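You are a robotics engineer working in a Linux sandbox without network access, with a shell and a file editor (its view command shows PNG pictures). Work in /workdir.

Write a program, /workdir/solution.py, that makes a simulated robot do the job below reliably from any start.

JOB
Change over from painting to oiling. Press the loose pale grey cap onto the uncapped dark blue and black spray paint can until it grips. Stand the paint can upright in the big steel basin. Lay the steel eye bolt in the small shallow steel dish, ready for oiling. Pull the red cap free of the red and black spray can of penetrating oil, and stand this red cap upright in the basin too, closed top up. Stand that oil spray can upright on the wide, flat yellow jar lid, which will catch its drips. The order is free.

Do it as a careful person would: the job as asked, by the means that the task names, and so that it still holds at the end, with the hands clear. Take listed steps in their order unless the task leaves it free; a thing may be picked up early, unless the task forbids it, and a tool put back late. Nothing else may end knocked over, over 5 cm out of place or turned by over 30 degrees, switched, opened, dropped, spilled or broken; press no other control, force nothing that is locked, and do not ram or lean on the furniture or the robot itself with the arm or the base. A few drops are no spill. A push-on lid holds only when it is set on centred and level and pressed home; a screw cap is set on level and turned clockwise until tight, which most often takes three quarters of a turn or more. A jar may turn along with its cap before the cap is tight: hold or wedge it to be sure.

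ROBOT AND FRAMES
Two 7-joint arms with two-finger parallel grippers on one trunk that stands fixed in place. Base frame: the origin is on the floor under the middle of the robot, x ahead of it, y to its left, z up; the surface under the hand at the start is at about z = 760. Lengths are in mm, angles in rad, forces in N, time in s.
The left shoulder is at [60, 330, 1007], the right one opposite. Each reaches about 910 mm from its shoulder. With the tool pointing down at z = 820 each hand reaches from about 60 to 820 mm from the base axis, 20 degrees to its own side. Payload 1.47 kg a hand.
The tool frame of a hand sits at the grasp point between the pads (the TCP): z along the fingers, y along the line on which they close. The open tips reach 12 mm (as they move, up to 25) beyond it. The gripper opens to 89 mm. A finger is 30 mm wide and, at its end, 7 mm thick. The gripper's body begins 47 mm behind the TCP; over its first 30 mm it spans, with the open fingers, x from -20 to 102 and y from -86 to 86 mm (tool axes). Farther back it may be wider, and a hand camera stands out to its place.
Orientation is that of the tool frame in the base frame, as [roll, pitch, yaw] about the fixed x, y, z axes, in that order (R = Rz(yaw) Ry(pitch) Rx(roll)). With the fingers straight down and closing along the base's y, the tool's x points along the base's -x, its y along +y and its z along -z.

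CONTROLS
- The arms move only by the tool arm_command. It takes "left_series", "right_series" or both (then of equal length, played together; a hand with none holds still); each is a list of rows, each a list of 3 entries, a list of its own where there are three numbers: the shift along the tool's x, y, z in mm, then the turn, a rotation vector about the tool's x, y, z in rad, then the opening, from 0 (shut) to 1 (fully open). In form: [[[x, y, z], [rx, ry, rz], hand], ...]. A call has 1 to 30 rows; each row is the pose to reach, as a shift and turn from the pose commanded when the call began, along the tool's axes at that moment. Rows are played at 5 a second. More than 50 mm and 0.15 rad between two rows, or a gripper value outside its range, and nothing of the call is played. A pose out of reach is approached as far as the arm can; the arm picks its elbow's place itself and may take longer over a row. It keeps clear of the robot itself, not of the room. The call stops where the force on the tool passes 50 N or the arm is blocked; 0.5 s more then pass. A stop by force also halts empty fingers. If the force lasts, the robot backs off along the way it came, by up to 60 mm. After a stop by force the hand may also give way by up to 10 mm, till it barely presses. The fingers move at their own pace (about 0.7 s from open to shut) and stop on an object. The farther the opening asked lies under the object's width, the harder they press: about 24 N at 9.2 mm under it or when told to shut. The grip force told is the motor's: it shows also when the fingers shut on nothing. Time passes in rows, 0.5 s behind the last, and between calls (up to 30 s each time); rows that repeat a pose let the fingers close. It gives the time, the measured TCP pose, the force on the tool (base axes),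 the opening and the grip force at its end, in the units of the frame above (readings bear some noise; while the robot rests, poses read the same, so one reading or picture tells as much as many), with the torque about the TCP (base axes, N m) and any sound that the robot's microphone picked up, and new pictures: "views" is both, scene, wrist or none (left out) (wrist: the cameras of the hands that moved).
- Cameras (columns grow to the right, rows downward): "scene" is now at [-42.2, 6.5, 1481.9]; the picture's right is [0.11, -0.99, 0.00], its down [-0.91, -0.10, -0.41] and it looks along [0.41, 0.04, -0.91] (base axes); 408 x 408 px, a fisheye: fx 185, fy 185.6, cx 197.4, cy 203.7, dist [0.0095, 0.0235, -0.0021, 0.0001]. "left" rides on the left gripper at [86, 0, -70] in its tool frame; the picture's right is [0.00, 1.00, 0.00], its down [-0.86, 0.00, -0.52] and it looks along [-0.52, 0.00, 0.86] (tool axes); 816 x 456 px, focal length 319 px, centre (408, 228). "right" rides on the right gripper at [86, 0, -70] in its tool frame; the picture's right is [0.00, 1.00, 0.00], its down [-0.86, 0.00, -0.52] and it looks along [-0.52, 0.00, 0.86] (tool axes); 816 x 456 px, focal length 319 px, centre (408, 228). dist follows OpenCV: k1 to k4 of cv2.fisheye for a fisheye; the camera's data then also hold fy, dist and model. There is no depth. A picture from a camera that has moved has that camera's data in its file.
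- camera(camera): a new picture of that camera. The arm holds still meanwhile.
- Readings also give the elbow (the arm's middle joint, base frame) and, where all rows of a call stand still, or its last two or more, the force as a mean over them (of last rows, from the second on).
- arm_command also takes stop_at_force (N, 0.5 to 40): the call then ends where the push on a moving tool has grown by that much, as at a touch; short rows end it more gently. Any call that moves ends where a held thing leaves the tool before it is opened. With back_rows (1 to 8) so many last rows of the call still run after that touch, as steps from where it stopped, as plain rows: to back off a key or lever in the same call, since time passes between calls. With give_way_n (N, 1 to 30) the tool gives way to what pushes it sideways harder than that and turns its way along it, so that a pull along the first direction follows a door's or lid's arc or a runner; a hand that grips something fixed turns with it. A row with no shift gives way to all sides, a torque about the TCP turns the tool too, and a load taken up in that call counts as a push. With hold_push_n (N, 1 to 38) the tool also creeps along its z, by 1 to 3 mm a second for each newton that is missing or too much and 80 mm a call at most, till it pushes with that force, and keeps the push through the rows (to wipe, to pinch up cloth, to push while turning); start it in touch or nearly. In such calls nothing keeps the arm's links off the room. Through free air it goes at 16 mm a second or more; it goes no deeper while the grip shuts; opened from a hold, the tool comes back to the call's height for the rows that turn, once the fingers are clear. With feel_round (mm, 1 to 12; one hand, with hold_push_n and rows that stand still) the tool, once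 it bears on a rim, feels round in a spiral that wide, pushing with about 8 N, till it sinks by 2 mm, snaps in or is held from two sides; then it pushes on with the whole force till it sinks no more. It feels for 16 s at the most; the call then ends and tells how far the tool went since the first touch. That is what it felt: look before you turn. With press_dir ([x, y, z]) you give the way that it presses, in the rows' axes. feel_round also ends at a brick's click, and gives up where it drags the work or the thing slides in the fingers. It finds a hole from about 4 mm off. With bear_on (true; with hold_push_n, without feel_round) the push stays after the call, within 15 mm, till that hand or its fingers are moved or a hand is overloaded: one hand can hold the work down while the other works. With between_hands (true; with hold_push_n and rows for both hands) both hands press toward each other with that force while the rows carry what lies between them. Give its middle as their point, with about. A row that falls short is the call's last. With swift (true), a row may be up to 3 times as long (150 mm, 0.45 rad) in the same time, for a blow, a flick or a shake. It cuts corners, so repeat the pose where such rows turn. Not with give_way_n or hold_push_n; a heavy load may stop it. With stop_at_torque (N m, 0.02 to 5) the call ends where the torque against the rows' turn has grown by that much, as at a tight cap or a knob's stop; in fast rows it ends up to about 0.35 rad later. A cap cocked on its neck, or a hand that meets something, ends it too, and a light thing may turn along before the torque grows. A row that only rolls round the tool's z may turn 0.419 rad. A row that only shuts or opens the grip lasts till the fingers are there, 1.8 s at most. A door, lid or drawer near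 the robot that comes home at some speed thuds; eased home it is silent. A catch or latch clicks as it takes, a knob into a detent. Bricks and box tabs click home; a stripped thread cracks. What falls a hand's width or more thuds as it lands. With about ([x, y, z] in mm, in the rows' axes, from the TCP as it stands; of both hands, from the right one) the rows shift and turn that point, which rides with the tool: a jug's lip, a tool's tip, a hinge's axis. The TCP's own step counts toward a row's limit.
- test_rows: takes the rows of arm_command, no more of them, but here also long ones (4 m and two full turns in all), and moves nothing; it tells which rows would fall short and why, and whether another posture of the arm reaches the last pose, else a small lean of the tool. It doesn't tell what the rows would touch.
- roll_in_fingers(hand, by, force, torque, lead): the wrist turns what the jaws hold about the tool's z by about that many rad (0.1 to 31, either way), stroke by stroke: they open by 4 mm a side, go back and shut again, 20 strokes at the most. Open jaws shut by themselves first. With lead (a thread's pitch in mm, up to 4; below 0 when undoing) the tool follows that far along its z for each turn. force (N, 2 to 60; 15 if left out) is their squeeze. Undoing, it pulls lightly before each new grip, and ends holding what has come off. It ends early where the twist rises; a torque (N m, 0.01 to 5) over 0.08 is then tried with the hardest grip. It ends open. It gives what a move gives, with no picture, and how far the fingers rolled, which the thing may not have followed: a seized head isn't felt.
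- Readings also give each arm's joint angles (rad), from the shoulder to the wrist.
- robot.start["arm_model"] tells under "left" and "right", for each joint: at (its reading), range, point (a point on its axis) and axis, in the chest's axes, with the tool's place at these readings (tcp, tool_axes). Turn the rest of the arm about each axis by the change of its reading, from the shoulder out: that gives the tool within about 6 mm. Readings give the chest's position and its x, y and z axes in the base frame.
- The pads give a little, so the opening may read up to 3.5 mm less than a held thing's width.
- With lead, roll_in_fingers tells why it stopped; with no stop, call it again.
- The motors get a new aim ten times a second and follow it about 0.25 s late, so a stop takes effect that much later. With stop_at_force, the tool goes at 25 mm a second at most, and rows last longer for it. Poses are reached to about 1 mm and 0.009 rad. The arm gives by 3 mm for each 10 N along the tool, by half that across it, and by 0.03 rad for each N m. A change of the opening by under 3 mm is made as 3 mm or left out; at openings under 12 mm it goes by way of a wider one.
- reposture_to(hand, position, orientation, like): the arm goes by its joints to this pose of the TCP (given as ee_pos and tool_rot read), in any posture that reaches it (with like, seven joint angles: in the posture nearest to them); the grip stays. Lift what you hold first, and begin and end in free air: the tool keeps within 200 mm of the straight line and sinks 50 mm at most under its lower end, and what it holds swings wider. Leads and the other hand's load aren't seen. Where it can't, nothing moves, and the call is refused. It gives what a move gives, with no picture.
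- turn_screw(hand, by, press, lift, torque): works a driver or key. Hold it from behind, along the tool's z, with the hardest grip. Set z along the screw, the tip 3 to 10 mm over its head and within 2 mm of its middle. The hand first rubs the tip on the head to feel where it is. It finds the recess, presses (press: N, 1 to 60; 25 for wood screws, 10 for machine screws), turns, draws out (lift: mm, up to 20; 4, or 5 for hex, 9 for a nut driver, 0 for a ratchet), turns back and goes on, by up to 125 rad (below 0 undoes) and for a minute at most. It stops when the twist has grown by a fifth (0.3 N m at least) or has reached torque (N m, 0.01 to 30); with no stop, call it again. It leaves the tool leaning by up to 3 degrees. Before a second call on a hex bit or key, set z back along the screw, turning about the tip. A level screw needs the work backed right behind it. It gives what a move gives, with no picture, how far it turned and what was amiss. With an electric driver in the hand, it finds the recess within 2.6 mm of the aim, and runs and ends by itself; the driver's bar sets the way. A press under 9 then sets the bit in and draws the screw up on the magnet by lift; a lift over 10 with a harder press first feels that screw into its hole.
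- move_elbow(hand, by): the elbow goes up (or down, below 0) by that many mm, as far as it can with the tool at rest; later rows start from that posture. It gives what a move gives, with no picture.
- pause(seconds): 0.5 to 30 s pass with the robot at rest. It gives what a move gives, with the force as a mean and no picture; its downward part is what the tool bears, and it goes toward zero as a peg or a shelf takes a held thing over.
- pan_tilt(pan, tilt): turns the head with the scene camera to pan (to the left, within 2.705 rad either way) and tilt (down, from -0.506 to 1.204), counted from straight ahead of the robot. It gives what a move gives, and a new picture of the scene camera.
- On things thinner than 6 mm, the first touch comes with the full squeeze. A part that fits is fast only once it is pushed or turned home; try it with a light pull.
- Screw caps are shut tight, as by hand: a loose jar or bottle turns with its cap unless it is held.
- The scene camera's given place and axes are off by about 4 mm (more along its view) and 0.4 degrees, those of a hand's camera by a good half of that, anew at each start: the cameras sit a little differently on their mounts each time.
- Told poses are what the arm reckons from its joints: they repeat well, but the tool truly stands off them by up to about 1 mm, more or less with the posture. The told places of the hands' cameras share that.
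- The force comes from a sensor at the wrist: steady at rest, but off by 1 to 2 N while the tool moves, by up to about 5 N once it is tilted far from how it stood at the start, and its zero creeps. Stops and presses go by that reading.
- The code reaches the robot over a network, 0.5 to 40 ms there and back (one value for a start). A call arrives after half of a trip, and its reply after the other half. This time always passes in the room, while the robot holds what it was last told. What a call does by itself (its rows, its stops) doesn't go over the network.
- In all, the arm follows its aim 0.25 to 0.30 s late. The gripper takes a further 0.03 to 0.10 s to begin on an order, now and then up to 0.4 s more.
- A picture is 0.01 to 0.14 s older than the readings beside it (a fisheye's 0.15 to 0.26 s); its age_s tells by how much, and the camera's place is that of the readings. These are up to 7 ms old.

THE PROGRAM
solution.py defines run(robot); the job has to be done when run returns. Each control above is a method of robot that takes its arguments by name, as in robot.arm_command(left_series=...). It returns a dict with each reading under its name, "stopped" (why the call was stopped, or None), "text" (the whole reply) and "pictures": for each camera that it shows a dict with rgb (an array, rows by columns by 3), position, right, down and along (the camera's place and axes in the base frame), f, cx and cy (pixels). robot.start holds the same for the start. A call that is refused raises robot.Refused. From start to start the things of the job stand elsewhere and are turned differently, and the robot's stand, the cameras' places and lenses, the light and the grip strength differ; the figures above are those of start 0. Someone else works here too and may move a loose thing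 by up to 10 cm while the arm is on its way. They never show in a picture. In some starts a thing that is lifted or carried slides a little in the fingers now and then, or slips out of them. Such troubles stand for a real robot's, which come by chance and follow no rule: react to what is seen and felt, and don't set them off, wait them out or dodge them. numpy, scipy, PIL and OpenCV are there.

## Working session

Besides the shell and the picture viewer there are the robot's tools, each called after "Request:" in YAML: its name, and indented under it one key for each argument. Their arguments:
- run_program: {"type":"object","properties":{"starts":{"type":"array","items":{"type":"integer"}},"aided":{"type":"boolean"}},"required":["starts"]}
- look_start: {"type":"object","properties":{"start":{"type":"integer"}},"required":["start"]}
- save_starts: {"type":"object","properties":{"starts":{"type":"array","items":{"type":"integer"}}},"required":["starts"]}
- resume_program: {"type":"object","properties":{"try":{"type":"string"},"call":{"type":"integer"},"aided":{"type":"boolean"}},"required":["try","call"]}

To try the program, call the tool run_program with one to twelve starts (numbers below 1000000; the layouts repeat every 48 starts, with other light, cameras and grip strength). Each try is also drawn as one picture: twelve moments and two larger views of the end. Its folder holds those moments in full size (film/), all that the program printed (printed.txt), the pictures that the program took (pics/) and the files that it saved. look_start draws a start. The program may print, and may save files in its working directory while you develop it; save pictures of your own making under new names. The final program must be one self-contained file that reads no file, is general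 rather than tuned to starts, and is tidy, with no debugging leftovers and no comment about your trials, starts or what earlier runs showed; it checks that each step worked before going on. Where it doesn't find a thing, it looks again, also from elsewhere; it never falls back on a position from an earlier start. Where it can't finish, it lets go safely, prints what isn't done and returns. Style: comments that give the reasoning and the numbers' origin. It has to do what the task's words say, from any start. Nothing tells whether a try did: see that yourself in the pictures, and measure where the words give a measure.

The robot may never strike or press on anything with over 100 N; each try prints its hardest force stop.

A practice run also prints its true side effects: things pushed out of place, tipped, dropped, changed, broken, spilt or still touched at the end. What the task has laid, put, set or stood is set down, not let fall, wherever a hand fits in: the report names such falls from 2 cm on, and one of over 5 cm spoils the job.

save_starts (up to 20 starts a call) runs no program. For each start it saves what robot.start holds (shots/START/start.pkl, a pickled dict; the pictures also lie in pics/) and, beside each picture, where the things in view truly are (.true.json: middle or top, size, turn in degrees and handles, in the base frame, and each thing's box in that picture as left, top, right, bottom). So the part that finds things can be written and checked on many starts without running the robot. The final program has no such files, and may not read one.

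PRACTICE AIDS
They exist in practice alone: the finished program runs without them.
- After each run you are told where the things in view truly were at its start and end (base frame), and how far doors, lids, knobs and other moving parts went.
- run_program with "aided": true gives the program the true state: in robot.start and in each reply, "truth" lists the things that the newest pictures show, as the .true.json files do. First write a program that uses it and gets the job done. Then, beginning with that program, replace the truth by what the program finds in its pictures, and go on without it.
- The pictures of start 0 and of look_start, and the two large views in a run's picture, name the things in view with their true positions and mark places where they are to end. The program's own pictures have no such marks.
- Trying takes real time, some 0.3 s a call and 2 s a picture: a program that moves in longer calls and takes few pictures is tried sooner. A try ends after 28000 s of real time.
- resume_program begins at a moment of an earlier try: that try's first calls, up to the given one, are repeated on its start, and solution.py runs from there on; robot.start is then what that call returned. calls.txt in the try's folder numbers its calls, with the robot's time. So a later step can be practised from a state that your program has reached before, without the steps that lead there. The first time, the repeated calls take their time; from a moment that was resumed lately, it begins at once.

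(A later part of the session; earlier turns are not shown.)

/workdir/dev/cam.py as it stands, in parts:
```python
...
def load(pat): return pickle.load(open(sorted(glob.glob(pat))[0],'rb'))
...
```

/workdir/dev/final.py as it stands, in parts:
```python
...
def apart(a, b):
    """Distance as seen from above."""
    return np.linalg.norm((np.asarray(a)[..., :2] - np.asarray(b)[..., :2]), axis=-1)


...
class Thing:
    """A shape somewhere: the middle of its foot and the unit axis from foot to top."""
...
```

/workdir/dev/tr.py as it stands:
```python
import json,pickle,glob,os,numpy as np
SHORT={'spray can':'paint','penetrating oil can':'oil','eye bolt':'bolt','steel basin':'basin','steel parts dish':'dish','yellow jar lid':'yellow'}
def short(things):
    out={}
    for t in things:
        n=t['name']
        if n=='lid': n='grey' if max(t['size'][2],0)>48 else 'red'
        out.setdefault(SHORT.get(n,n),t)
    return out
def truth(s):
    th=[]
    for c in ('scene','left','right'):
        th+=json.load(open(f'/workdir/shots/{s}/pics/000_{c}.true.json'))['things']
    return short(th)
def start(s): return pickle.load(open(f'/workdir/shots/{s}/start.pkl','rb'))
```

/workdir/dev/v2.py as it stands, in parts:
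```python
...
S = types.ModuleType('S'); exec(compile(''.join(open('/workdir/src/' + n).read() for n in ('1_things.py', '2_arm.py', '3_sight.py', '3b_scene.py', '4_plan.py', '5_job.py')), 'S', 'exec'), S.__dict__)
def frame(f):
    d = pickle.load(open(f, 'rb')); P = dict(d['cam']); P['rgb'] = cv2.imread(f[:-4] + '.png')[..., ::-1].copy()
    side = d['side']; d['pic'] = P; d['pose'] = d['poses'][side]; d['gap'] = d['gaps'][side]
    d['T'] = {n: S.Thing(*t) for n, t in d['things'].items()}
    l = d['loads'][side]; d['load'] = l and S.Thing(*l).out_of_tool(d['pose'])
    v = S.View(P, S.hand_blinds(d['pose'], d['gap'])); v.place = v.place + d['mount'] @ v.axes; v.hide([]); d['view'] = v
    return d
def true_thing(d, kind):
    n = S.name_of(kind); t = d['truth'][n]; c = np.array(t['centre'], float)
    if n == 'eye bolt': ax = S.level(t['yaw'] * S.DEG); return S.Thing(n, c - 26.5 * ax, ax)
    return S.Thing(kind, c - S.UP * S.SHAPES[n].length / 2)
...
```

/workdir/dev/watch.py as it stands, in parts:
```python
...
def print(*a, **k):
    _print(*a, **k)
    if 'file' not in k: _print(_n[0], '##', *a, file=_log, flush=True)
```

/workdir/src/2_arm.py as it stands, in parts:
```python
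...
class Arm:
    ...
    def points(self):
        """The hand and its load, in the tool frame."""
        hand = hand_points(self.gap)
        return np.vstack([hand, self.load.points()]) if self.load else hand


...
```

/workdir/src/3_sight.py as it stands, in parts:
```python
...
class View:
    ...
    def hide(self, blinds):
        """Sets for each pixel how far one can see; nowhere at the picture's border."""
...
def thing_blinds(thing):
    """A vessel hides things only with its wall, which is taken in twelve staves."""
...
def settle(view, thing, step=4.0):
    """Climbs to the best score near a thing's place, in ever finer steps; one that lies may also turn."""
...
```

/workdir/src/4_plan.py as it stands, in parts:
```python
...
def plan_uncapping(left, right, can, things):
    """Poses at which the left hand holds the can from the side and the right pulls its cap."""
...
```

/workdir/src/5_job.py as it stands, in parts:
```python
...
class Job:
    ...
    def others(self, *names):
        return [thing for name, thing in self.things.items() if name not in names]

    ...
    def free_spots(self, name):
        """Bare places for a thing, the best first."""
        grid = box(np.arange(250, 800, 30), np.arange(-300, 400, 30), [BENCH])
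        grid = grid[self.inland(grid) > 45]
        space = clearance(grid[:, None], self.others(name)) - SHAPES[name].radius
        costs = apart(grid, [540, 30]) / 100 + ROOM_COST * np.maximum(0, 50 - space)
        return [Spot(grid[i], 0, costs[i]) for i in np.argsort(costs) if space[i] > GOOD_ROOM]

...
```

```bash
cd /workdir && cat src/5_job.py
```

```text
# ---------------------------------------------------------------------------
# The job
# ---------------------------------------------------------------------------

SEAT = 147.5  # height of the grey cap's rim on the paint can
BASIN_SPREAD = 42.0  # cap and can stand this far off the middle: 18 apart, 10 from the wall
MOST_SLIDE = 26.0  # a load that touches higher than this rests on something else
TOUCH = 4.0  # N; the force reads up to 2 N off while the hand moves
# For a hand on its own side: x, y, height over the bench and lean.  From the first
# the two cameras see all that is in reach; the others look behind things.
VIEWPOINTS = (500, 220, 380, 35), (650, 80, 330, 30), (380, 60, 330, 20), (470, 450, 330, 25)
TRIES = 5  # failures of one part of the job before it is given up
ROUNDS = 50  # the job takes 6 or 7 when nothing goes wrong


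class Changed(Trouble):
    """Something is not where the plan had it; this is no failure, the plan is made anew."""


class OutOfReach(Trouble):
    """No grasp or place was found."""


Part = namedtuple("Part", "words done ready action")


class Job:
    def __init__(self, robot):
        readings = dict(robot.start)
        self.left, self.right = self.arms = [Arm(robot, side, readings) for side in ("left", "right")]
        self.scene = Scene(self.arms)
        self.things = self.scene.things
        self.cap_grips = False
        self.fallen = set()  # wherever these landed, they are yet to be set down by hand

    # -- moving about and looking ------------------------------------------

    def others(self, *names):
        return [thing for name, thing in self.things.items() if name not in names]

    def travel(self, arm, pose):
        """Takes an empty hand up over everything, across, and down to the pose."""
        self.park(self.right if arm is self.left else self.left)
        arm.move(raised(arm, arm.pose), raised(arm, pose), pose)

    def park(self, arm):
        if not arm.parked:
            arm.opening = FULL_OPENING
            high = raised(arm, arm.pose)
            arm.move(high, raised(arm, np.r_[high[:2], arm.home[2:5], high[5]]))
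            arm.reposture(arm.home)
            arm.parked = True

    def look(self, arm, need=None):
        """Takes a picture; the plan is void if a thing has moved or the needed one is not seen."""
        before = dict(self.things)
        self.scene.look(arm)
        if need and need not in self.scene.seen:
            self.scene.lost.add(need)
            raise Trouble(f"the {need} is not where it was")
        for name, new in self.things.items():
            if new.kind != before[name].kind or np.linalg.norm(new.middle - before[name].middle) > 20:
                raise Changed(f"the {name} has moved")

    def survey(self, views=()):
        """Looks over the bench with each hand, and from more places as long as something is missing."""
        views = list(views)
        for index, (x, y, height, lean) in enumerate(VIEWPOINTS):
            if index and not self.scene.missing():
                break
            for arm in self.arms:
                self.travel(arm, np.array([x, arm.sign * y, BENCH + height, 0, lean * DEG, 0]))
                views.append(self.scene.look(arm))
            self.scene.search(views)
        self.scene.ground += [point[:2] for thing in self.scene.known().values() for point in thing.points()]

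    # -- taking, carrying and setting down ---------------------------------

    def inland(self, points):
        """How far inside the area that the job's things span; there the bench is sure to be bare."""
        sides = ConvexHull(self.scene.ground).equations
        return -(points[..., :2] @ sides[:, :2].T + sides[:, 2]).max(-1)

    def free_spots(self, name):
        """Bare places for a thing, the best first."""
        grid = box(np.arange(250, 800, 30), np.arange(-300, 400, 30), [BENCH])
        grid = grid[self.inland(grid) > 45]
        space = clearance(grid[:, None], self.others(name)) - SHAPES[name].radius
        costs = apart(grid, [540, 30]) / 100 + ROOM_COST * np.maximum(0, 50 - space)
        return [Spot(grid[i], 0, costs[i]) for i in np.argsort(costs) if space[i] > GOOD_ROOM]

    def approach(self, arm, name, grasp_for):
        """Brings the open hand round the thing, correcting the grasp by looks from ever closer."""
        arm.opening = FULL_OPENING
        off = backed(grasp_for(self.things[name]), STAND_OFF)
        high = raised(arm, off)
        self.travel(arm, high)
        if high[2] - off[2] > 50:  # see that nothing has come into the way before going down
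            self.look(arm)
        for distance in STAND_OFF, CLOSE_BY:
            arm.move(backed(grasp_for(self.things[name]), distance))
            self.look(arm, need=name)
        thing = self.things[name]
        grasp = grasp_for(thing)
        if grasp_rooms(arm, grasp[None], grasp_opening(thing), self.others(name))[0] < LEAST_ROOM / 2:
            raise Trouble(f"there is no room for the hand at the {name}")
        arm.opening = grasp_opening(thing)
        arm.move(backed(grasp, CLOSE_BY - 8), within=1.2)
        if name == "eye bolt":  # the bench itself gives the height
            arm.feel(shifted(grasp, 8 * UP), TOUCH, 5.0) or arm.feel(shifted(grasp, -5 * UP), TOUCH / 2)
            arrived = arm.pose[2] < grasp[2] + 2.5
            arm.move(shifted(arm.pose, 1.0 * UP))
        else:
            arrived = not arm.feel(grasp, TOUCH, 5.0)
        if not arrived:
            arm.move(backed(grasp, STAND_OFF))
            raise Trouble(f"the fingers met something on their way round the {name}")
        if name != "eye bolt":  # shutting on a can that was moved meanwhile could knock it over
            try:
                self.look(arm, need=name)
            except Trouble:
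                arm.move(backed(grasp, STAND_OFF))
                raise

    def close_on(self, arm, name):
        width = held_width(self.things[name])
        arm.set_opening(width - FULL_SQUEEZE)
        if not arm.opening + 3 < arm.gap < width + 3:
            self.release(arm, self.things[name])
            self.scene.lost.add(name)
            raise Trouble(f"the fingers missed the {name}")

    def take(self, name, goal):
        """Picks the thing up with a grasp that also suits the goal.  Returns the arm."""
        pick = best_pick(self.arms, self.things[name], goal(), self.others(name))
        if pick is None:
            raise OutOfReach(f"no hand can take the {name} to its place")
        arm = pick.arm
        self.approach(arm, name, lambda thing: unwound(arm, grasps(thing)[pick.group][pick.index]))
        foot, empty = self.things[name].foot, arm.read("contact_force")[2]
        self.close_on(arm, name)
        self.lift(name, arm)
        arm.move(shifted(arm.pose, CARRY_MARGIN * UP))
        # A can weighs 3 to 4 N and a cap next to nothing: this shows whether the cap holds.
        if arm.load.kind.startswith("capped") and empty - arm.read("contact_force")[2] < 1.4:
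            self.cap_grips &= name != "paint can"
            self.leave_can(name, arm, foot)
            raise Trouble(f"the {CAP_OF[name]} came off by itself")
        return arm

    def lift(self, name, arm):
        arm.load = self.things.pop(name).into_tool(arm.measured())
        arm.load.foot[1] -= arm.load.at(arm.load.shape.grip)[1]  # the fingers have centred it
        self.fallen.discard(name)

    def leave_can(self, name, arm, foot):
        """Notes that the hand holds only the cap, and that its can stands bare."""
        can, cap = arm.load, CAP_OF[name]
        self.scene.put(Thing(name, foot))
        arm.load = Thing(cap, can.at(can.shape.length - SHAPES[cap].length), can.axis)

    def bring(self, arm, goal, target=None, short=0.0):
        """Carries the load to just over its goal, looking on the way.  Returns the final pose.

        With short, the hand stops that far before the goal, where its load does not hide it.
        """
        for _ in range(12):
            end, cost = best_placement(arm, arm.load, goal(), self.others(), arm.pose)
            if not np.isfinite(cost):
                raise OutOfReach(f"there is no place for the {arm.load.kind}")
            stop = shifted(end, -short * level(end[5]))
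            stop[2] += max(0, lift_needed(placed(arm.points(), end), self.others(), CARRY_MARGIN))
            if apart(arm.pose, stop) < 15 and abs(arm.pose[3:] - stop[3:]).max() < 0.15 \
                    and (target is None or target in self.scene.seen):
                return end
            path = carry_path(arm, stop, self.others(), self.inland)
            leg = np.cumsum(apart(path[1:], path[:-1])) < 200  # look again after this much way
            arm.move(*path[np.r_[True, leg]])
            self.scene.look(arm)
            if target in self.scene.lost:
                raise Trouble(f"the {target} is not where it was")
        raise Trouble(f"the place for the {arm.load.kind} could not be made out")

    def lower(self, arm, end):
        """Goes over the end pose and down; tells whether the load came to bear at about that height."""
        arm.move(np.r_[end[:2], arm.pose[2], end[3:]], within=1.0)
        arm.feel(shifted(end, 10 * UP), TOUCH, 5.0)
        return arm.feel(shifted(end, -12 * UP), TOUCH / 2) and arm.pose[2] - end[2] < MOST_SLIDE

    def release(self, arm, thing):
        arm.load = None
        arm.set_opening(grasp_opening(thing))
        arm.move(backed(arm.pose, STAND_OFF))

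    def set_down(self, arm, goal, target=None):
        """Carries the load to its goal and lets go once it is seen and felt to stand there."""
        for _ in range(3):
            end = self.bring(arm, goal, target)
            over = np.r_[end[:2], arm.pose[2], end[3:]]
            before = self.things.get(target)
            bears = self.lower(arm, end)
            self.scene.look(arm)
            stayed = not target or (target not in self.scene.lost and apart(self.things[target].foot, before.foot) < 10)
            if bears and stayed:
                thing = arm.load.out_of_tool(end)
                thing.axis = UP if thing.upright else level(bearing(thing.axis))
                name = self.scene.put(thing)
                self.release(arm, thing)
                return self.look(arm, need=name)
            arm.move(over)
        raise Trouble(f"the {arm.load.kind} did not come to rest as it should")

    def transfer(self, name, goal, target=None):
        self.set_down(self.take(name, goal), goal, target)

    def bring_nearer(self, name):
        """Moves a thing to the middle of the bench, where both hands can get at it."""
        spots = [spot for spot in self.free_spots(name) if apart(spot.foot, self.things[name].foot) > 50]
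        self.transfer(name, lambda: spots[:8])

    # -- the parts of the job ----------------------------------------------

    def basin_spots(self, name):
        basin = self.things["basin"]
        floor = basin.at(basin.shape.floor)
        feet = floor + BASIN_SPREAD * level(np.arange(12) * 30 * DEG)
        if name == "paint can" and self.in_basin("red cap"):
            return [Spot(floor + BASIN_SPREAD * level(bearing(floor - self.things["red cap"].foot)))]
        # The cap takes the side away from the paint can, which then has the shorter way in.
        rival = self.things.get("paint can" if name == "red cap" else "red cap", basin)
        return [Spot(foot, 0, -apart(foot, rival.foot) / 40) for foot in feet]

    def uncap_oil_can(self):
        can = self.things["oil can"]
        plan = plan_uncapping(self.left, self.right, can, self.others("oil can"))
        if plan is None:
            return self.make_room_for_uncapping()
        left, right = self.arms
        heading = plan.hold[5]
        off = backed(plan.hold, STAND_OFF + 25)
        high = np.r_[off[:2], left.home[2], off[3:]]
        self.park(right)
        self.park(left)
        left.reposture(high, wrist_up=True)
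        try:
            self.look(left)
            for distance in STAND_OFF + 25, CLOSE_BY + 5:
                left.move(backed(hold_pose(self.things["oil can"], heading), distance))
                self.look(left, need="oil can")
            hold = hold_pose(self.things["oil can"], heading)
            left.move(backed(hold, CLOSE_BY - 5), hold)
            left.set_opening(held_width(can) - FULL_SQUEEZE)
            if left.gap < left.opening + 3:
                raise Trouble("the fingers missed the oil can")
            self.pull_cap(plan.pull)
        finally:
            if abs(left.pose[2] - off[2]) < 40:
                left.set_opening(FULL_OPENING)
            left.move(np.r_[off[:2], max(off[2], left.pose[2]), off[3:]], high)
            left.reposture(left.home)
            left.parked = True
        self.set_down(right, lambda: self.basin_spots("red cap"), "basin")

    def pull_cap(self, pull):
        left, right = self.arms
        off = backed(pull, STAND_OFF)
        right.move(raised(right, off), off)
        try:
            self.look(right)
            can = self.things["oil can"]
            pull[:3] = can.at(can.shape.grip)
            # The holding fingers have centred the can between them.
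            across = rotation(left.pose)[:, 1]
            pull[:3] += across * (across @ (left.measured()[:3] - pull[:3]))
            right.move(backed(pull, CLOSE_BY - 8), within=1.2)
            if right.feel(pull, TOUCH, 5.0):
                raise Trouble("the fingers met something on their way round the red cap")
            empty = right.read("contact_force")[2]
            right.set_opening(held_width(can) - FULL_SQUEEZE)
            # The two arms together give about 2 mm for each newton, so the way must be long.
            outcome = right.play(between([pull, shifted(pull, 0.8 * PULL * UP)], 2.0))
            if outcome.stopped or abs(right.read("contact_force")[2] - empty) > 5:
                right.move(pull)
                raise Trouble("the red cap did not come free")
            if right.gap < right.opening + 3:
                self.scene.lost.add("oil can")
                raise Trouble("the fingers lost the red cap")
        except Trouble:
            right.set_opening(FULL_OPENING)
            right.move(off)
            raise
        right.load = self.things["oil can"].into_tool(pull)
        self.leave_can("oil can", right, [*pull[:2], can.foot[2]])
        right.move(shifted(pull, (PULL + 15) * UP))

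    def make_room_for_uncapping(self):
        for spot in self.free_spots("oil can")[:25]:
            moved = Thing("capped oil can", spot.foot)
            if plan_uncapping(self.left, self.right, moved, self.others("oil can")) \
                    and apart(spot.foot, self.things["oil can"].foot) > 20:
                return self.transfer("oil can", lambda: [spot])
        raise Trouble("there is no room to hold the oil can from the side")

    def cap_paint_can(self):
        def seat():
            return [Spot(self.things["paint can"].at(SEAT))]

        try:
            arm = self.take("grey cap", seat)
        except OutOfReach:
            return self.bring_nearer("paint can")
        end = self.bring(arm, seat, "paint can", short=70)
        can = self.things["paint can"]
        over = np.r_[end[:2], arm.pose[2], end[3:]]
        arm.move(over)
        self.scene.look(arm)  # a last check, for the cap's rim must not come down on the nozzle
        if "paint can" in self.scene.lost or apart(self.things["paint can"].foot, can.foot) > 8:
            raise Changed("the paint can has moved")
        if not self.lower(arm, end):
            arm.move(over)
            raise Trouble("the cap did not go over the paint can's dome")
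        # The cap snaps on at about 12 N; pushed much harder, it would slide in the fingers.
        outcome = arm.play(between([arm.pose, shifted(arm.pose, -24 * UP)], 1.5), stop_at_force=17)
        self.cap_grips = "snap" in outcome.text
        self.scene.put(Thing("capped paint can", can.foot))
        self.release(arm, arm.load)
        self.look(arm, need="paint can")

    def press_cap_home(self):
        """Presses with the fingertips on a cap that sits on its can but was not heard to snap."""
        pick = best_pick(self.arms, self.things["paint can"], [Spot(self.things["paint can"].foot)],
                         self.others("paint can"))
        if pick is None:
            raise OutOfReach("no hand can press on the grey cap")
        arm = pick.arm
        self.approach(arm, "paint can", lambda can: unwound(arm, grasps(can)[pick.group][pick.index]))
        can, press = self.things["paint can"], arm.pose
        arm.move(backed(press, STAND_OFF))
        arm.set_opening(25)
        points = placed(hand_points(25), press)
        tips = points[points[:, 2] < points[:, 2].min() + 1].mean(0)
        press = shifted(press, can.at(can.shape.length) - tips)
        arm.move(shifted(press, 15 * UP), within=1.0)
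        pressed = arm.feel(shifted(press, -18 * UP), 28, 1.5)
        arm.move(shifted(press, 50 * UP))
        if not pressed:
            raise Trouble("the fingertips missed the grey cap")
        self.cap_grips = True  # lifting the can by its cap puts this to the test

    def stand_in_basin(self, name):
        try:
            self.transfer(name, lambda: self.basin_spots(name), "basin")
        except OutOfReach:
            if any(arm.load for arm in self.arms):
                raise
            self.bring_nearer(name)

    def stand_on_lid(self):
        lid = lambda: [Spot(self.things["yellow lid"].at(SHAPES["yellow lid"].floor))]
        self.transfer("oil can", lid, "yellow lid")

    def lay_in_dish(self):
        floor = lambda: [Spot(self.things["dish"].at(SHAPES["dish"].floor + BOLT_RADIUS))]
        self.transfer("eye bolt", floor, "dish")

    # -- what is done ------------------------------------------------------

    def within(self, name, vessel, distance):
        known = self.scene.known()
        return (name in known and vessel in known and name not in self.fallen
                and apart(known[name].middle, known[vessel].foot) < distance)

    def in_basin(self, name):
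        return self.within(name, "basin", 56) and self.things[name].upright

    def parts(self):
        """The parts of the job, in the order in which they are best done."""
        known = self.scene.known()
        kinds = {thing.kind for thing in known.values()}
        capped = "capped paint can" in kinds and self.cap_grips

        def have(*wanted):
            return kinds.issuperset(wanted)

        return [
            Part("pull the red cap off the oil can", have("oil can"),
                 have("capped oil can", "basin"), self.uncap_oil_can),
            Part("stand the red cap in the basin", self.in_basin("red cap"),
                 have("red cap", "basin"), lambda: self.stand_in_basin("red cap")),
            Part("stand the oil can on the yellow lid", have("oil can") and self.within("oil can", "yellow lid", 18),
                 have("oil can", "yellow lid"), self.stand_on_lid),
            Part("set the grey cap on the paint can", have("capped paint can"),
                 have("grey cap", "paint can"), self.cap_paint_can),
            Part("press the grey cap home", capped, have("capped paint can"), self.press_cap_home),
            Part("stand the paint can in the basin", self.in_basin("paint can"),
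                 capped and have("basin"), lambda: self.stand_in_basin("paint can")),
            Part("lay the eye bolt in the dish", self.within("eye bolt", "dish", 45),
                 have("eye bolt", "dish"), self.lay_in_dish),
        ]

    # -- the whole ---------------------------------------------------------

    def empty_hands(self):
        """Sets down whatever is held: on a free spot, or if that fails where the hand is."""
        for arm in self.arms:
            if arm.load:
                spots = self.free_spots(name_of(arm.load.kind))[:10]
                self.attempt(lambda: self.set_down(arm, lambda: spots))
            if arm.load:
                arm.feel(shifted(arm.pose, (lift_needed(placed(arm.points(), arm.pose), [], 0) - 5) * UP), TOUCH)
                self.release(arm, arm.load)

    def attempt(self, action):
        """Returns the trouble that the action met, if any."""
        try:
            return action() and None
        except Trouble as trouble:
            print(f"  {trouble}")
            if isinstance(trouble, Dropped):
                self.fallen.add(name_of(trouble.kind))
                trouble.arm.set_opening(FULL_OPENING)
                trouble.arm.call("pause", seconds=2)  # time for it to come to rest
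            return trouble

    def begin(self):
        views = [self.scene.look(arm) for arm in self.arms]
        for arm in self.arms:
            self.park(arm)
        self.survey(views)

    def work(self):
        """Does the job.  Returns the parts that are not done."""
        failures, put_off = Counter(), Counter()
        self.attempt(self.begin)
        surveyed = True
        for _ in range(ROUNDS):
            todo = [part for part in self.parts() if part.ready and not part.done and failures[part.words] < TRIES]
            if not surveyed and (not todo or self.scene.missing() and failures["search"] < TRIES):
                surveyed = not self.attempt(self.survey)
                failures["search"] += bool(self.scene.missing())
                continue
            if not todo:
                break
            part = min(todo, key=lambda part: put_off[part.words])
            print(f"Next: {part.words}")
            trouble, surveyed = self.attempt(part.action), False
            failures[part.words] += bool(trouble) and not isinstance(trouble, (Changed, Dropped))
            put_off[part.words] += isinstance(trouble, OutOfReach)  # another part may clear the way
            self.attempt(self.empty_hands)
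        for arm in self.arms:
            self.attempt(lambda: self.park(arm))
        return [part.words for part in self.parts() if not part.done]


def run(robot):
    undone = Job(robot).work()
    print("Not done: " + "; ".join(undone) if undone else "The job is done.")
```

```bash
cd /workdir && cat dev/log.py dev/watch.py dev/lg.sh dev/t21.py dev/v2.py; ls runs | tail -20; grep -E " V0|##|FIND" runs/017_start21/log.txt | cut -c1-260 | head -40
```

```text
import re as _re, sys as _sys
np.set_printoptions(precision=1, suppress=True, linewidth=200)
_log = open('log.txt', 'w'); _call = Arm.call; _n = [0]
def _logged(self, control, **a):
    r = _call(self, control, **a); _n[0] += 1
    f = _sys._getframe(1); chain = []
    while f and len(chain) < 5: chain.append(f.f_code.co_name); f = f.f_back
    rows = a.get(self.side + '_series', [])
    heard = _re.findall(r'heard: [a-z, ]*', r.get('text', ''))
    m = self.measured()
    print(_n[0], f"t{self.readings['time_s']}", self.side[0], control[:6], len(rows), '<'.join(c for c in chain if c not in ('play',)), m[:3], (m[3:] / DEG).round(), 'F', self.read('contact_force'), 'gap', self.gap, self.read('grip_force'),
          self.load.kind if self.load else '-', heard or '', (r['stopped'] or '')[:90], file=_log, flush=True)
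    return r
Arm.call = _logged




import pickle as _pickle, time as _time
_TN = {'spray can': 'paint can', 'penetrating oil can': 'oil can', 'eye bolt': 'eye bolt', 'steel basin': 'basin', 'steel parts dish': 'dish', 'yellow jar lid': 'yellow lid'}
def _true(truth):
    out = {}
    for t in truth or []:
        n = _TN.get(t['name'])
        if t['name'] == 'lid': n = 'grey cap' if abs(min(t['size']) - 51) < 2.5 else 'red cap'
        if n: out[n] = t
    return out
_look, _settle, _find = Scene.look, settle, Scene.find
_k = [0]; _notes = []
def _centre(t):
    n = name_of(t.kind)
    return t.at(26.5 if n == 'eye bolt' else SHAPES[n].length / 2)
def _wlook(self, arm):
    t0 = _time.process_time(); _k[0] += 1; _notes.clear()
    before = {n: (t.kind, t.foot.copy(), t.axis.copy()) for n, t in self.things.items()}; lost0 = set(self.lost)
    loads0 = {a.side: a.load and (a.load.kind, a.load.foot.copy(), a.load.axis.copy()) for a in self.arms}
    view = _look(self, arm); R = arm.readings; T = _true(R.get('truth'))
    P = dict(R['pictures'][arm.side]); P.pop('rgb')
    _pickle.dump({'cam': P, 'side': arm.side, 'truth': T, 'mount': self.mount[arm.side], 'before': before, 'lost0': lost0, 'loads0': loads0,
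                  'poses': {a.side: a.measured() for a in self.arms}, 'gaps': {a.side: a.gap for a in self.arms},
                  'joints': {a.side: a.read('joint angles') for a in self.arms},
                  'loads': {a.side: a.load and (a.load.kind, a.load.foot, a.load.axis) for a in self.arms},
                  'things': {n: (t.kind, t.foot, t.axis) for n, t in self.things.items()}}, open(f'v{_k[0]:03d}.pkl', 'wb'))
    cv2.imwrite(f'v{_k[0]:03d}.png', R['pictures'][arm.side]['rgb'][..., ::-1])
    errs = [f"{n}:{np.linalg.norm(_centre(t) - T[n]['centre']):.0f}" for n, t in self.things.items() if n in T and n in self.seen]
    if arm.load and name_of(arm.load.kind) in T:
        l = arm.load.out_of_tool(arm.measured()); errs.append(f"LOAD {(_centre(l) - T[name_of(l.kind)]['centre']) @ rotation(arm.measured())} tilt {np.degrees(np.arccos(min(1, l.axis[2]))):.1f}")
    print(f'{_n[0]} V{_k[0]:03d} cpu{_time.process_time() - t0:.1f}', ' '.join(_notes), '| ERR', ' '.join(errs), '| LOST' if self.lost else '', *self.lost, file=_log, flush=True)
    return view
def _wfollow(self, view, name, _f=Scene.follow):
    self.hide([view], name); s = _settle(view, self.things[name]); r = _f(self, view, name)
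    if s.cover > 0.2: _notes.append(f'{name[:5]}={s.score:.2f}/{s.cover:.1f}')
    return r
def _wfind(self, views, name, around, radius):
    r = _find(self, views, name, around, radius)
    if radius > 200 or r.score > FOUND: print(f'{_n[0]}   FIND', name, radius, len(views), r.thing and (r.thing.kind, r.thing.foot, r.thing.axis), f'{r.score:.2f}', file=_log, flush=True)
    return r
Scene.look, Scene.follow, Scene.find = _wlook, _wfollow, _wfind
_print = print
def print(*a, **k):
    _print(*a, **k)
    if 'file' not in k: _print(_n[0], '##', *a, file=_log, flush=True)
#!/bin/bash
# lg.sh rundir from to
awk -v a=$2 -v b=$3 '$1>=a && $1<=b' $1/log.txt | sed -E 's/<work<run//; s/<<module>//; s/ +/ /g; s/\[ /[/g; s/arm_co //; s/stopped in row/STOP/; s/\((left|right) hand\)//; s/the force on the tool changed.*/force/; s/; the commanded.*//' | cut -c1-${4:-190}
from v2 import *
from tr import start
d=pickle.load(open('/workdir/runs/015_start0/v020.pkl','rb'))
class R: start=start(0)
j=S.Job(R); j.things.update({n:S.Thing(*t) for n,t in d['things'].items()}); j.scene.ground=[p[:2] for t in j.things.values() for p in t.points()]
arm=j.right; pull=np.array([691.5,124,919,0,30*S.DEG,75*S.DEG]); arm.load=j.things['oil can'].into_tool(pull); j.leave_can('oil can',arm,j.things['oil can'].foot); arm.pose=S.shifted(pull,65*S.UP); arm.readings['right_finger_gap']=65.5
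end,c=S.best_placement(arm,arm.load,j.basin_spots('red cap'),j.others(),arm.pose); print(end,c)
sol=arm.chain.solve
def solve(p,*a):
    r=sol(p,*a); print(''.join('.X'[int(not o)] for o in r[1]), p[~r[1]][:1], r[0][~r[1]][:1]); return r
arm.chain.solve=solve
stop=S.shifted(end,100*S.UP); print(arm.chain.low,arm.chain.high)
try: S.carry_path(arm,stop,j.others(),j.inland)
except Exception as e: print(e)
import sys, glob, pickle, time, types, numpy as np, cv2
np.set_printoptions(precision=2, suppress=True, linewidth=170)
S = types.ModuleType('S'); exec(compile(''.join(open('/workdir/src/' + n).read() for n in ('1_things.py', '2_arm.py', '3_sight.py', '3b_scene.py', '4_plan.py', '5_job.py')), 'S', 'exec'), S.__dict__)
def frame(f):
    d = pickle.load(open(f, 'rb')); P = dict(d['cam']); P['rgb'] = cv2.imread(f[:-4] + '.png')[..., ::-1].copy()
    side = d['side']; d['pic'] = P; d['pose'] = d['poses'][side]; d['gap'] = d['gaps'][side]
    d['T'] = {n: S.Thing(*t) for n, t in d['things'].items()}
    l = d['loads'][side]; d['load'] = l and S.Thing(*l).out_of_tool(d['pose'])
    v = S.View(P, S.hand_blinds(d['pose'], d['gap'])); v.place = v.place + d['mount'] @ v.axes; v.hide([]); d['view'] = v
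    return d
def true_thing(d, kind):
    n = S.name_of(kind); t = d['truth'][n]; c = np.array(t['centre'], float)
    if n == 'eye bolt': ax = S.level(t['yaw'] * S.DEG); return S.Thing(n, c - 26.5 * ax, ax)
    return S.Thing(kind, c - S.UP * S.SHAPES[n].length / 2)
def draw(view, im, th, col=(0, 255, 0), n=60):
    parts = [('eye', th.foot, S.UP), ('shank', th.foot, th.axis)] if th.kind == 'eye bolt' else [(th.kind, th.foot, th.axis)]
    for k, foot, ax in parts:
        L = S.LOOKS[k]; a, b = S.square_to(ax)
        for r, h, sl in L.rings:
            t = np.linspace(0, 6.283, n)[:, None]; p, z = view.project(foot + h * ax + r * (np.cos(t) * a + np.sin(t) * b) - view.place)
            for q in p[z > 5]: cv2.circle(im, tuple(int(v) for v in q.round()), 0, col, 1)
        if k == 'shank':
            p, z = view.project(foot + np.array([[18], [69]]) * ax - view.place); cv2.line(im, tuple(map(int, p[0])), tuple(map(int, p[1])), col)
def show(f):
    d = frame(f); im = d['pic']['rgb'][..., ::-1].copy()
    for t in d['T'].values(): draw(d['view'], im, t)
    if d['load']: draw(d['view'], im, d['load'], (255, 0, 255))
    cv2.putText(im, f[-20:], (3, 14), 0, 0.5, (0, 255, 255)); return im
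if __name__ == '__main__':
    ims = [show(f'{sys.argv[1]}/v{int(k):03d}.pkl') for k in sys.argv[2:]]; ims += [ims[0] * 0] * (len(ims) % 2 if len(ims) > 1 else 0)
    cv2.imwrite('/workdir/dev/m1.png', np.vstack([np.hstack(ims[i:i + 2]) for i in range(0, len(ims), 2)]))
012_start3
013_start2
014_start12
014_start18
014_start20
014_start32
014_start38
014_start4
014_start40
014_start41
014_start7
014_start8
015_start0
016_start0
017_start1
017_start12
017_start21
017_start3
017_start32
017_start6
1 V001 cpu0.3  | ERR  
2 V002 cpu0.1  | ERR  
8 V003 cpu0.2  | ERR  
12 V004 cpu0.1  | ERR  
12   FIND basin 750 4 ('basin', array([ 618. , -229.5,  760. ]), array([0., 0., 1.])) 0.75
12   FIND dish 750 4 ('dish', array([535.5, 580.5, 760. ]), array([0., 0., 1.])) 0.41
12   FIND yellow lid 750 4 ('yellow lid', array([730.5, 349. , 760. ]), array([0., 0., 1.])) 0.56
12   FIND oil can 750 4 ('capped oil can', array([814., 175., 760.]), array([0., 0., 1.])) 0.55
12   FIND paint can 750 4 ('paint can', array([617. , 179.5, 760. ]), array([0., 0., 1.])) 0.45
12   FIND grey cap 750 4 ('grey cap', array([548.5,  -0.5, 760. ]), array([0., 0., 1.])) 0.74
12   FIND eye bolt 750 4 ('eye bolt', array([530.8, 261.5, 764. ]), array([-1. ,  0.1,  0. ])) 0.62
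12 ## Next: pull the red cap off the oil can
12 ##   there is no room to hold the oil can from the side
12 ## Next: pull the red cap off the oil can
12 ##   there is no room to hold the oil can from the side
12 ## Next: pull the red cap off the oil can
12 ##   there is no room to hold the oil can from the side
12 ## Next: pull the red cap off the oil can
12 ##   there is no room to hold the oil can from the side
12 ## Next: pull the red cap off the oil can
12 ##   there is no room to hold the oil can from the side
12 ## Next: set the grey cap on the paint can
16 V005 cpu0.2 basin=0.73/0.4 yello=0.63/0.3 oil c=0.38/0.3 paint=0.53/1.0 grey =0.77/1.0 | ERR basin:3 yellow lid:1 paint can:1 grey cap:1 
18 V006 cpu0.2 paint=0.45/0.3 grey =0.70/1.0 eye b=0.06/0.3 | ERR grey cap:1 
20 V007 cpu0.2 paint=0.42/0.3 grey =0.62/1.0 | ERR grey cap:1 
23 V008 cpu0.1 grey =0.70/0.9 | ERR grey cap:1 
28 V009 cpu0.1 dish=0.47/0.8 yello=0.70/1.0 paint=0.53/1.0 | ERR dish:2 yellow lid:1 paint can:1 LOAD [-1.2 -0.5  0.3] tilt 0.0 
30 V010 cpu0.1 dish=0.49/0.5 yello=0.72/1.0 oil c=0.37/0.3 paint=0.40/0.3 | ERR dish:2 yellow lid:1 paint can:2 LOAD [-1.5 -0.4  0.4] tilt 0.0 
37 V011 cpu0.2 basin=0.65/0.3 dish=0.43/0.8 yello=0.74/1.0 paint=0.60/1.0 eye b=0.56/1.0 | ERR dish:2 yellow lid:1 paint can:1 eye bolt:2 
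37 ## Next: stand the paint can in the basin
42 V012 cpu0.2 basin=0.69/0.3 yello=0.71/0.6 oil c=0.54/0.6 paint=0.66/1.0 eye b=0.60/1.0 | ERR yellow lid:4 oil can:1 paint can:1 eye bolt:3 
44 V013 cpu0.2 yello=0.67/0.5 oil c=0.55/0.6 paint=0.70/1.0 eye b=0.61/1.0 | ERR yellow lid:3 oil can:0 paint can:1 eye bolt:2 
48 V014 cpu0.2 yello=0.67/0.5 oil c=0.58/0.5 paint=0.58/0.9 eye b=0.59/1.0 | ERR yellow lid:3 oil can:0 paint can:1 eye bolt:2 
52 V015 cpu0.1 basin=0.65/0.5 eye b=0.59/1.0 | ERR basin:4 eye bolt:3 LOAD [-0.6 -0.5 -0.2] tilt 0.3 
54 V016 cpu0.1 basin=0.72/0.6 eye b=0.54/0.9 | ERR basin:1 eye bolt:4 LOAD [-0.1  0.3 -0.2] tilt 0.2 
60 V017 cpu0.1 basin=0.49/0.6 | ERR basin:2 LOAD [-0.9  0.1 -0. ] tilt 0.4 
63 V018 cpu0.1 basin=0.55/0.9 paint=0.55/1.0 | ERR basin:2 paint can:2 
63 ## Next: lay the eye bolt in the dish
67 V019 cpu0.1 dish=0.50/0.7 eye b=0.56/1.0 | ERR dish:2 eye bolt:2 
69 V020 cpu0.1 eye b=0.54/1.0 | ERR eye bolt:2 
```

```bash
cd /workdir/dev && cat tr.py | head -40; cat > t22.py <<'E'
from v2 import *
from tr import start
d=pickle.load(open('/workdir/runs/017_start21/v005.pkl','rb'))
class R: start=start(21)
j=S.Job(R); j.things.update({n:S.Thing(*t) for n,t in d['things'].items()}); j.scene.ground=[p[:2] for t in j.things.values() for p in t.points()]
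for n,t in j.things.items(): print(n,t.kind,t.foot)
sp=j.free_spots('oil can'); print(len(sp))
for s in sp:
    t0=time.time(); p=S.plan_uncapping(j.left,j.right,S.Thing('capped oil can',s.foot),j.others('oil can')); print(s.foot, round(s.cost,2), p and (round(p.cost,2), p.hold[5]/S.DEG), round(time.time()-t0,2))
E
python t22.py
```

```text
import json,pickle,glob,os,numpy as np
SHORT={'spray can':'paint','penetrating oil can':'oil','eye bolt':'bolt','steel basin':'basin','steel parts dish':'dish','yellow jar lid':'yellow'}
def short(things):
    out={}
    for t in things:
        n=t['name']
        if n=='lid': n='grey' if max(t['size'][2],0)>48 else 'red'
        out.setdefault(SHORT.get(n,n),t)
    return out
def truth(s):
    th=[]
    for c in ('scene','left','right'):
        th+=json.load(open(f'/workdir/shots/{s}/pics/000_{c}.true.json'))['things']
    return short(th)
def start(s): return pickle.load(open(f'/workdir/shots/{s}/start.pkl','rb'))
basin basin [ 619. -227.  760.]
dish dish [535.5 580.5 760. ]
yellow lid yellow lid [730.84 348.84 760.  ]
oil can capped oil can [814. 175. 760.]
paint can paint can [621.5 180.5 760. ]
grey cap grey cap [549.5   0.  760. ]
eye bolt eye bolt [530.79 261.48 764.  ]
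56
[520. 120. 760.] 0.92 (np.float64(2.05), np.float64(-65.0)) 0.03
[670.  30. 760.] 1.3 None 0.01
[670.  60. 760.] 1.33 None 0.01
[670.   0. 760.] 1.33 None 0.01
[670. -30. 760.] 1.43 None 0.01
[700.  30. 760.] 1.6 None 0.01
[700.   0. 760.] 1.63 None 0.01
[700.  60. 760.] 1.63 None 0.01
[640.  60. 760.] 1.64 None 0.01
[700. -30. 760.] 1.71 None 0.01
[700.  90. 760.] 1.71 None 0.01
[730.  30. 760.] 1.9 None 0.01
[730.   0. 760.] 1.92 None 0.01
[730.  60. 760.] 1.92 None 0.01
[730.  90. 760.] 1.99 None 0.01
[730. -30. 760.] 1.99 None 0.01
[520. 150. 760.] 2.02 None 0.0
[730. -60. 760.] 2.1 None 0.01
[730. 120. 760.] 2.1 None 0.01
[760.  30. 760.] 2.2 None 0.01
[760.  60. 760.] 2.22 None 0.03
[760.  90. 760.] 2.28 None 0.01
[760. 120. 760.] 2.38 None 0.01
[580.  90. 760.] 2.4 None 0.0
[670.  90. 760.] 2.5 None 0.01
[760. 150. 760.] 2.51 None 0.01
[730. 150. 760.] 2.51 None 0.01
[640.  30. 760.] 2.65 None 0.0
[760. 180. 760.] 2.66 None 0.03
[550. 120. 760.] 2.69 None 0.0
[790. 150. 760.] 2.77 None 0.07
[640. -30. 760.] 2.82 None 0.0
[760. 210. 760.] 2.84 None 0.05
[520. 180. 760.] 2.86 (np.float64(4.95), np.float64(-45.0)) 0.02
[730. 210. 760.] 2.9 None 0.01
[610.  90. 760.] 2.9 None 0.0
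[700. -60. 760.] 2.91 None 0.01
[790. 180. 760.] 2.92 None 0.05
[730. 180. 760.] 3.02 None 0.01
[640.  90. 760.] 3.06 None 0.01
[700. 120. 760.] 3.19 None 0.01
[550. 360. 760.] 3.3 None 0.05
[580. 360. 760.] 3.32 None 0.05
[520. 360. 760.] 3.5 None 0.07
[670. -60. 760.] 3.53 None 0.01
[550. 390. 760.] 3.6 None 0.03
[520. 390. 760.] 3.61 None 0.05
[580. 390. 760.] 3.62 None 0.01
[ 610. -210.  760.] 3.88 None 0.01
[ 610. -240.  760.] 3.89 None 0.01
[640. 270. 760.] 4.57 None 0.07
[610. 390. 760.] 4.57 None 0.01
[ 640. -240.  760.] 4.7 None 0.01
[610. 300. 760.] 4.77 None 0.11
[610. 360. 760.] 4.79 None 0.09
[610. 330. 760.] 4.82 None 0.12
```

```bash
cd /workdir && for r in runs/016_start0 runs/017_start*; do echo == $r; grep -E " V[0-9]{3} " $r/log.txt | python3 -c "
import sys,re
n=0
for l in sys.stdin:
    a,b=l.split('| ERR'); b=b.split('LOAD')[0].split('| LOST')[0]
    sc={m[0].strip():(m[1],m[2]) for m in re.findall(r'([a-z ]{4,5})=(-?[\d.]+)/([\d.]+)',a)}
    for name,e in re.findall(r'([a-z][a-z ]+):(\d+)',b):
        if int(e)>=7 and n<9: n+=1; print('  ',l.split()[1],name,e,sc.get(name[:5].strip()))
"; done
```

```text
== runs/016_start0
   V007 basin 8 ('0.48', '0.7')
== runs/017_start1
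   V008 grey cap 10 ('0.49', '0.4')
   V048 basin 7 ('0.21', '0.5')
   V057 basin 7 ('0.21', '0.5')
== runs/017_start12
   V020 basin 7 ('0.45', '0.7')
   V025 oil can 17 ('0.35', '0.3')
== runs/017_start21
== runs/017_start3
== runs/017_start32
   V035 red cap 8 ('0.42', '0.4')
   V036 red cap 29 ('0.37', '0.4')
   V037 red cap 25 ('0.36', '0.5')
   V038 red cap 27 ('0.38', '0.4')
   V054 red cap 27 ('0.49', '0.3')
   V055 red cap 27 ('0.46', '0.3')
   V066 red cap 27 ('0.48', '0.3')
   V067 red cap 27 ('0.48', '0.4')
   V078 red cap 28 ('0.48', '0.3')
== runs/017_start6
   V016 basin 7 ('0.39', '0.3')
   V027 basin 11 ('0.41', '0.7')
   V031 basin 10 ('0.55', '0.5')
   V032 basin 9 ('0.66', '0.4')
   V033 basin 9 ('0.53', '0.5')
   V034 basin 9 ('0.52', '0.6')
   V035 basin 9 ('0.50', '0.5')
```

```bash
cd /workdir/dev && cat > t23.py <<'E'
from v2 import *
import glob
# low-cover fits: small climb against large climb
rows=[]
for r in sorted(glob.glob('/workdir/runs/01[67]_*')):
    for f in sorted(glob.glob(r+'/v*.pkl')):
        d=frame(f); v=d['view']
        if d['load']: v.blinds.append(d['load'].points())
        B={n:S.Thing(*t) for n,t in d['before'].items()}
        for n,t in B.items():
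            if n not in d['truth'] or n=='eye bolt': continue
            tt=true_thing(d,t.kind)
            if S.apart(tt.foot,t.foot)>12: continue
            v.hide([b for m,o in B.items() if m!=n for b in S.thing_blinds(o)])
            big=S.settle(v,t)
            if big.cover<0.3 or big.cover>0.62: continue
            sm=S.settle(v,t,1.0)
            e=S.apart(big.thing.foot,tt.foot); es=S.apart(sm.thing.foot,tt.foot)
            rows.append((e,es,big.score,sm.score,big.cover))
            if e>7 or sm.score<0.22: print(f[-22:],n,'big %.0f %.2f/%.2f small %.0f %.2f/%.2f old %.0f'%(e,big.score,big.cover,es,sm.score,sm.cover,S.apart(tt.foot,t.foot)))
print(len(rows))
E
time python t23.py
```

```text
ns/016_start0/v011.pkl basin big 3 0.43/0.40 small 7 0.16/0.44 old 8
ns/017_start1/v008.pkl grey cap big 10 0.49/0.43 small 4 0.48/0.48 old 1
ns/017_start1/v017.pkl grey cap big 7 0.49/0.58 small 4 0.47/0.64 old 3
ns/017_start1/v018.pkl grey cap big 7 0.41/0.31 small 5 0.41/0.34 old 4
ns/017_start1/v038.pkl basin big 13 0.20/0.51 small 1 0.15/0.44 old 1
ns/017_start1/v043.pkl basin big 13 0.19/0.50 small 1 0.19/0.44 old 1
ns/017_start1/v048.pkl basin big 12 0.21/0.49 small 2 0.18/0.43 old 2
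ns/017_start1/v057.pkl basin big 11 0.21/0.49 small 2 0.19/0.44 old 2
s/017_start12/v006.pkl basin big 19 0.54/0.35 small 6 0.25/0.36 old 1
s/017_start12/v008.pkl yellow lid big 17 0.03/0.61 small 9 0.01/0.62 old 6
s/017_start12/v019.pkl grey cap big 11 0.48/0.47 small 2 0.47/0.56 old 4
s/017_start12/v025.pkl oil can big 17 0.35/0.31 small 3 0.48/0.28 old 1
ns/017_start3/v006.pkl basin big 20 0.48/0.51 small 6 0.30/0.53 old 1
ns/017_start3/v007.pkl basin big 17 0.53/0.37 small 11 0.32/0.37 old 4
ns/017_start3/v008.pkl yellow lid big 13 0.05/0.52 small 2 0.03/0.51 old 3
ns/017_start3/v010.pkl basin big 3 0.46/0.46 small 6 0.13/0.49 old 4
ns/017_start3/v017.pkl grey cap big 13 0.46/0.56 small 4 0.50/0.62 old 6
ns/017_start3/v042.pkl basin big 7 0.61/0.49 small 7 0.61/0.49 old 3
s/017_start32/v035.pkl red cap big 8 0.42/0.42 small 1 0.59/0.40 old 1
s/017_start32/v036.pkl red cap big 29 0.37/0.41 small 12 0.42/0.37 old 8
s/017_start32/v140.pkl oil can big 10 0.50/0.36 small 5 0.52/0.37 old 2
s/017_start32/v158.pkl oil can big 11 0.42/0.30 small 2 0.43/0.31 old 2
ns/017_start6/v016.pkl basin big 7 0.39/0.33 small 5 0.15/0.33 old 2
ns/017_start6/v031.pkl basin big 10 0.55/0.50 small 10 0.55/0.50 old 11
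ns/017_start6/v032.pkl basin big 9 0.66/0.36 small 9 0.66/0.36 old 10
ns/017_start6/v033.pkl basin big 9 0.53/0.50 small 9 0.53/0.50 old 9
ns/017_start6/v034.pkl basin big 9 0.52/0.56 small 9 0.52/0.56 old 9
ns/017_start6/v035.pkl basin big 10 0.50/0.46 small 10 0.50/0.46 old 9
344
real	0m44.656s
user	0m44.149s
sys	0m0.923s
```

```bash
cd /workdir && python dev/v2.py runs/017_start12 8 25 && cp dev/m1.png dev/m2.png && python dev/v2.py runs/017_start6 27 31 && python -c "
import cv2,numpy as np
cv2.imwrite('dev/m1.png',np.vstack([cv2.imread('dev/m2.png'),cv2.imread('dev/m1.png')]))"; grep -E " V008 " runs/017_start12/log.txt runs/017_start3/log.txt
```

```text
runs/017_start12/log.txt:24 V008 cpu0.2 dish=0.52/0.3 oil c=0.60/1.0 paint=0.56/1.0 eye b=0.52/1.0 | ERR dish:2 oil can:2 paint can:3 eye bolt:2 
runs/017_start3/log.txt:24 V008 cpu0.3 dish=0.52/0.2 oil c=0.61/1.0 paint=0.54/0.7 grey =0.61/0.5 eye b=0.56/1.0 | ERR oil can:1 paint can:2 grey cap:2 eye bolt:1 
```

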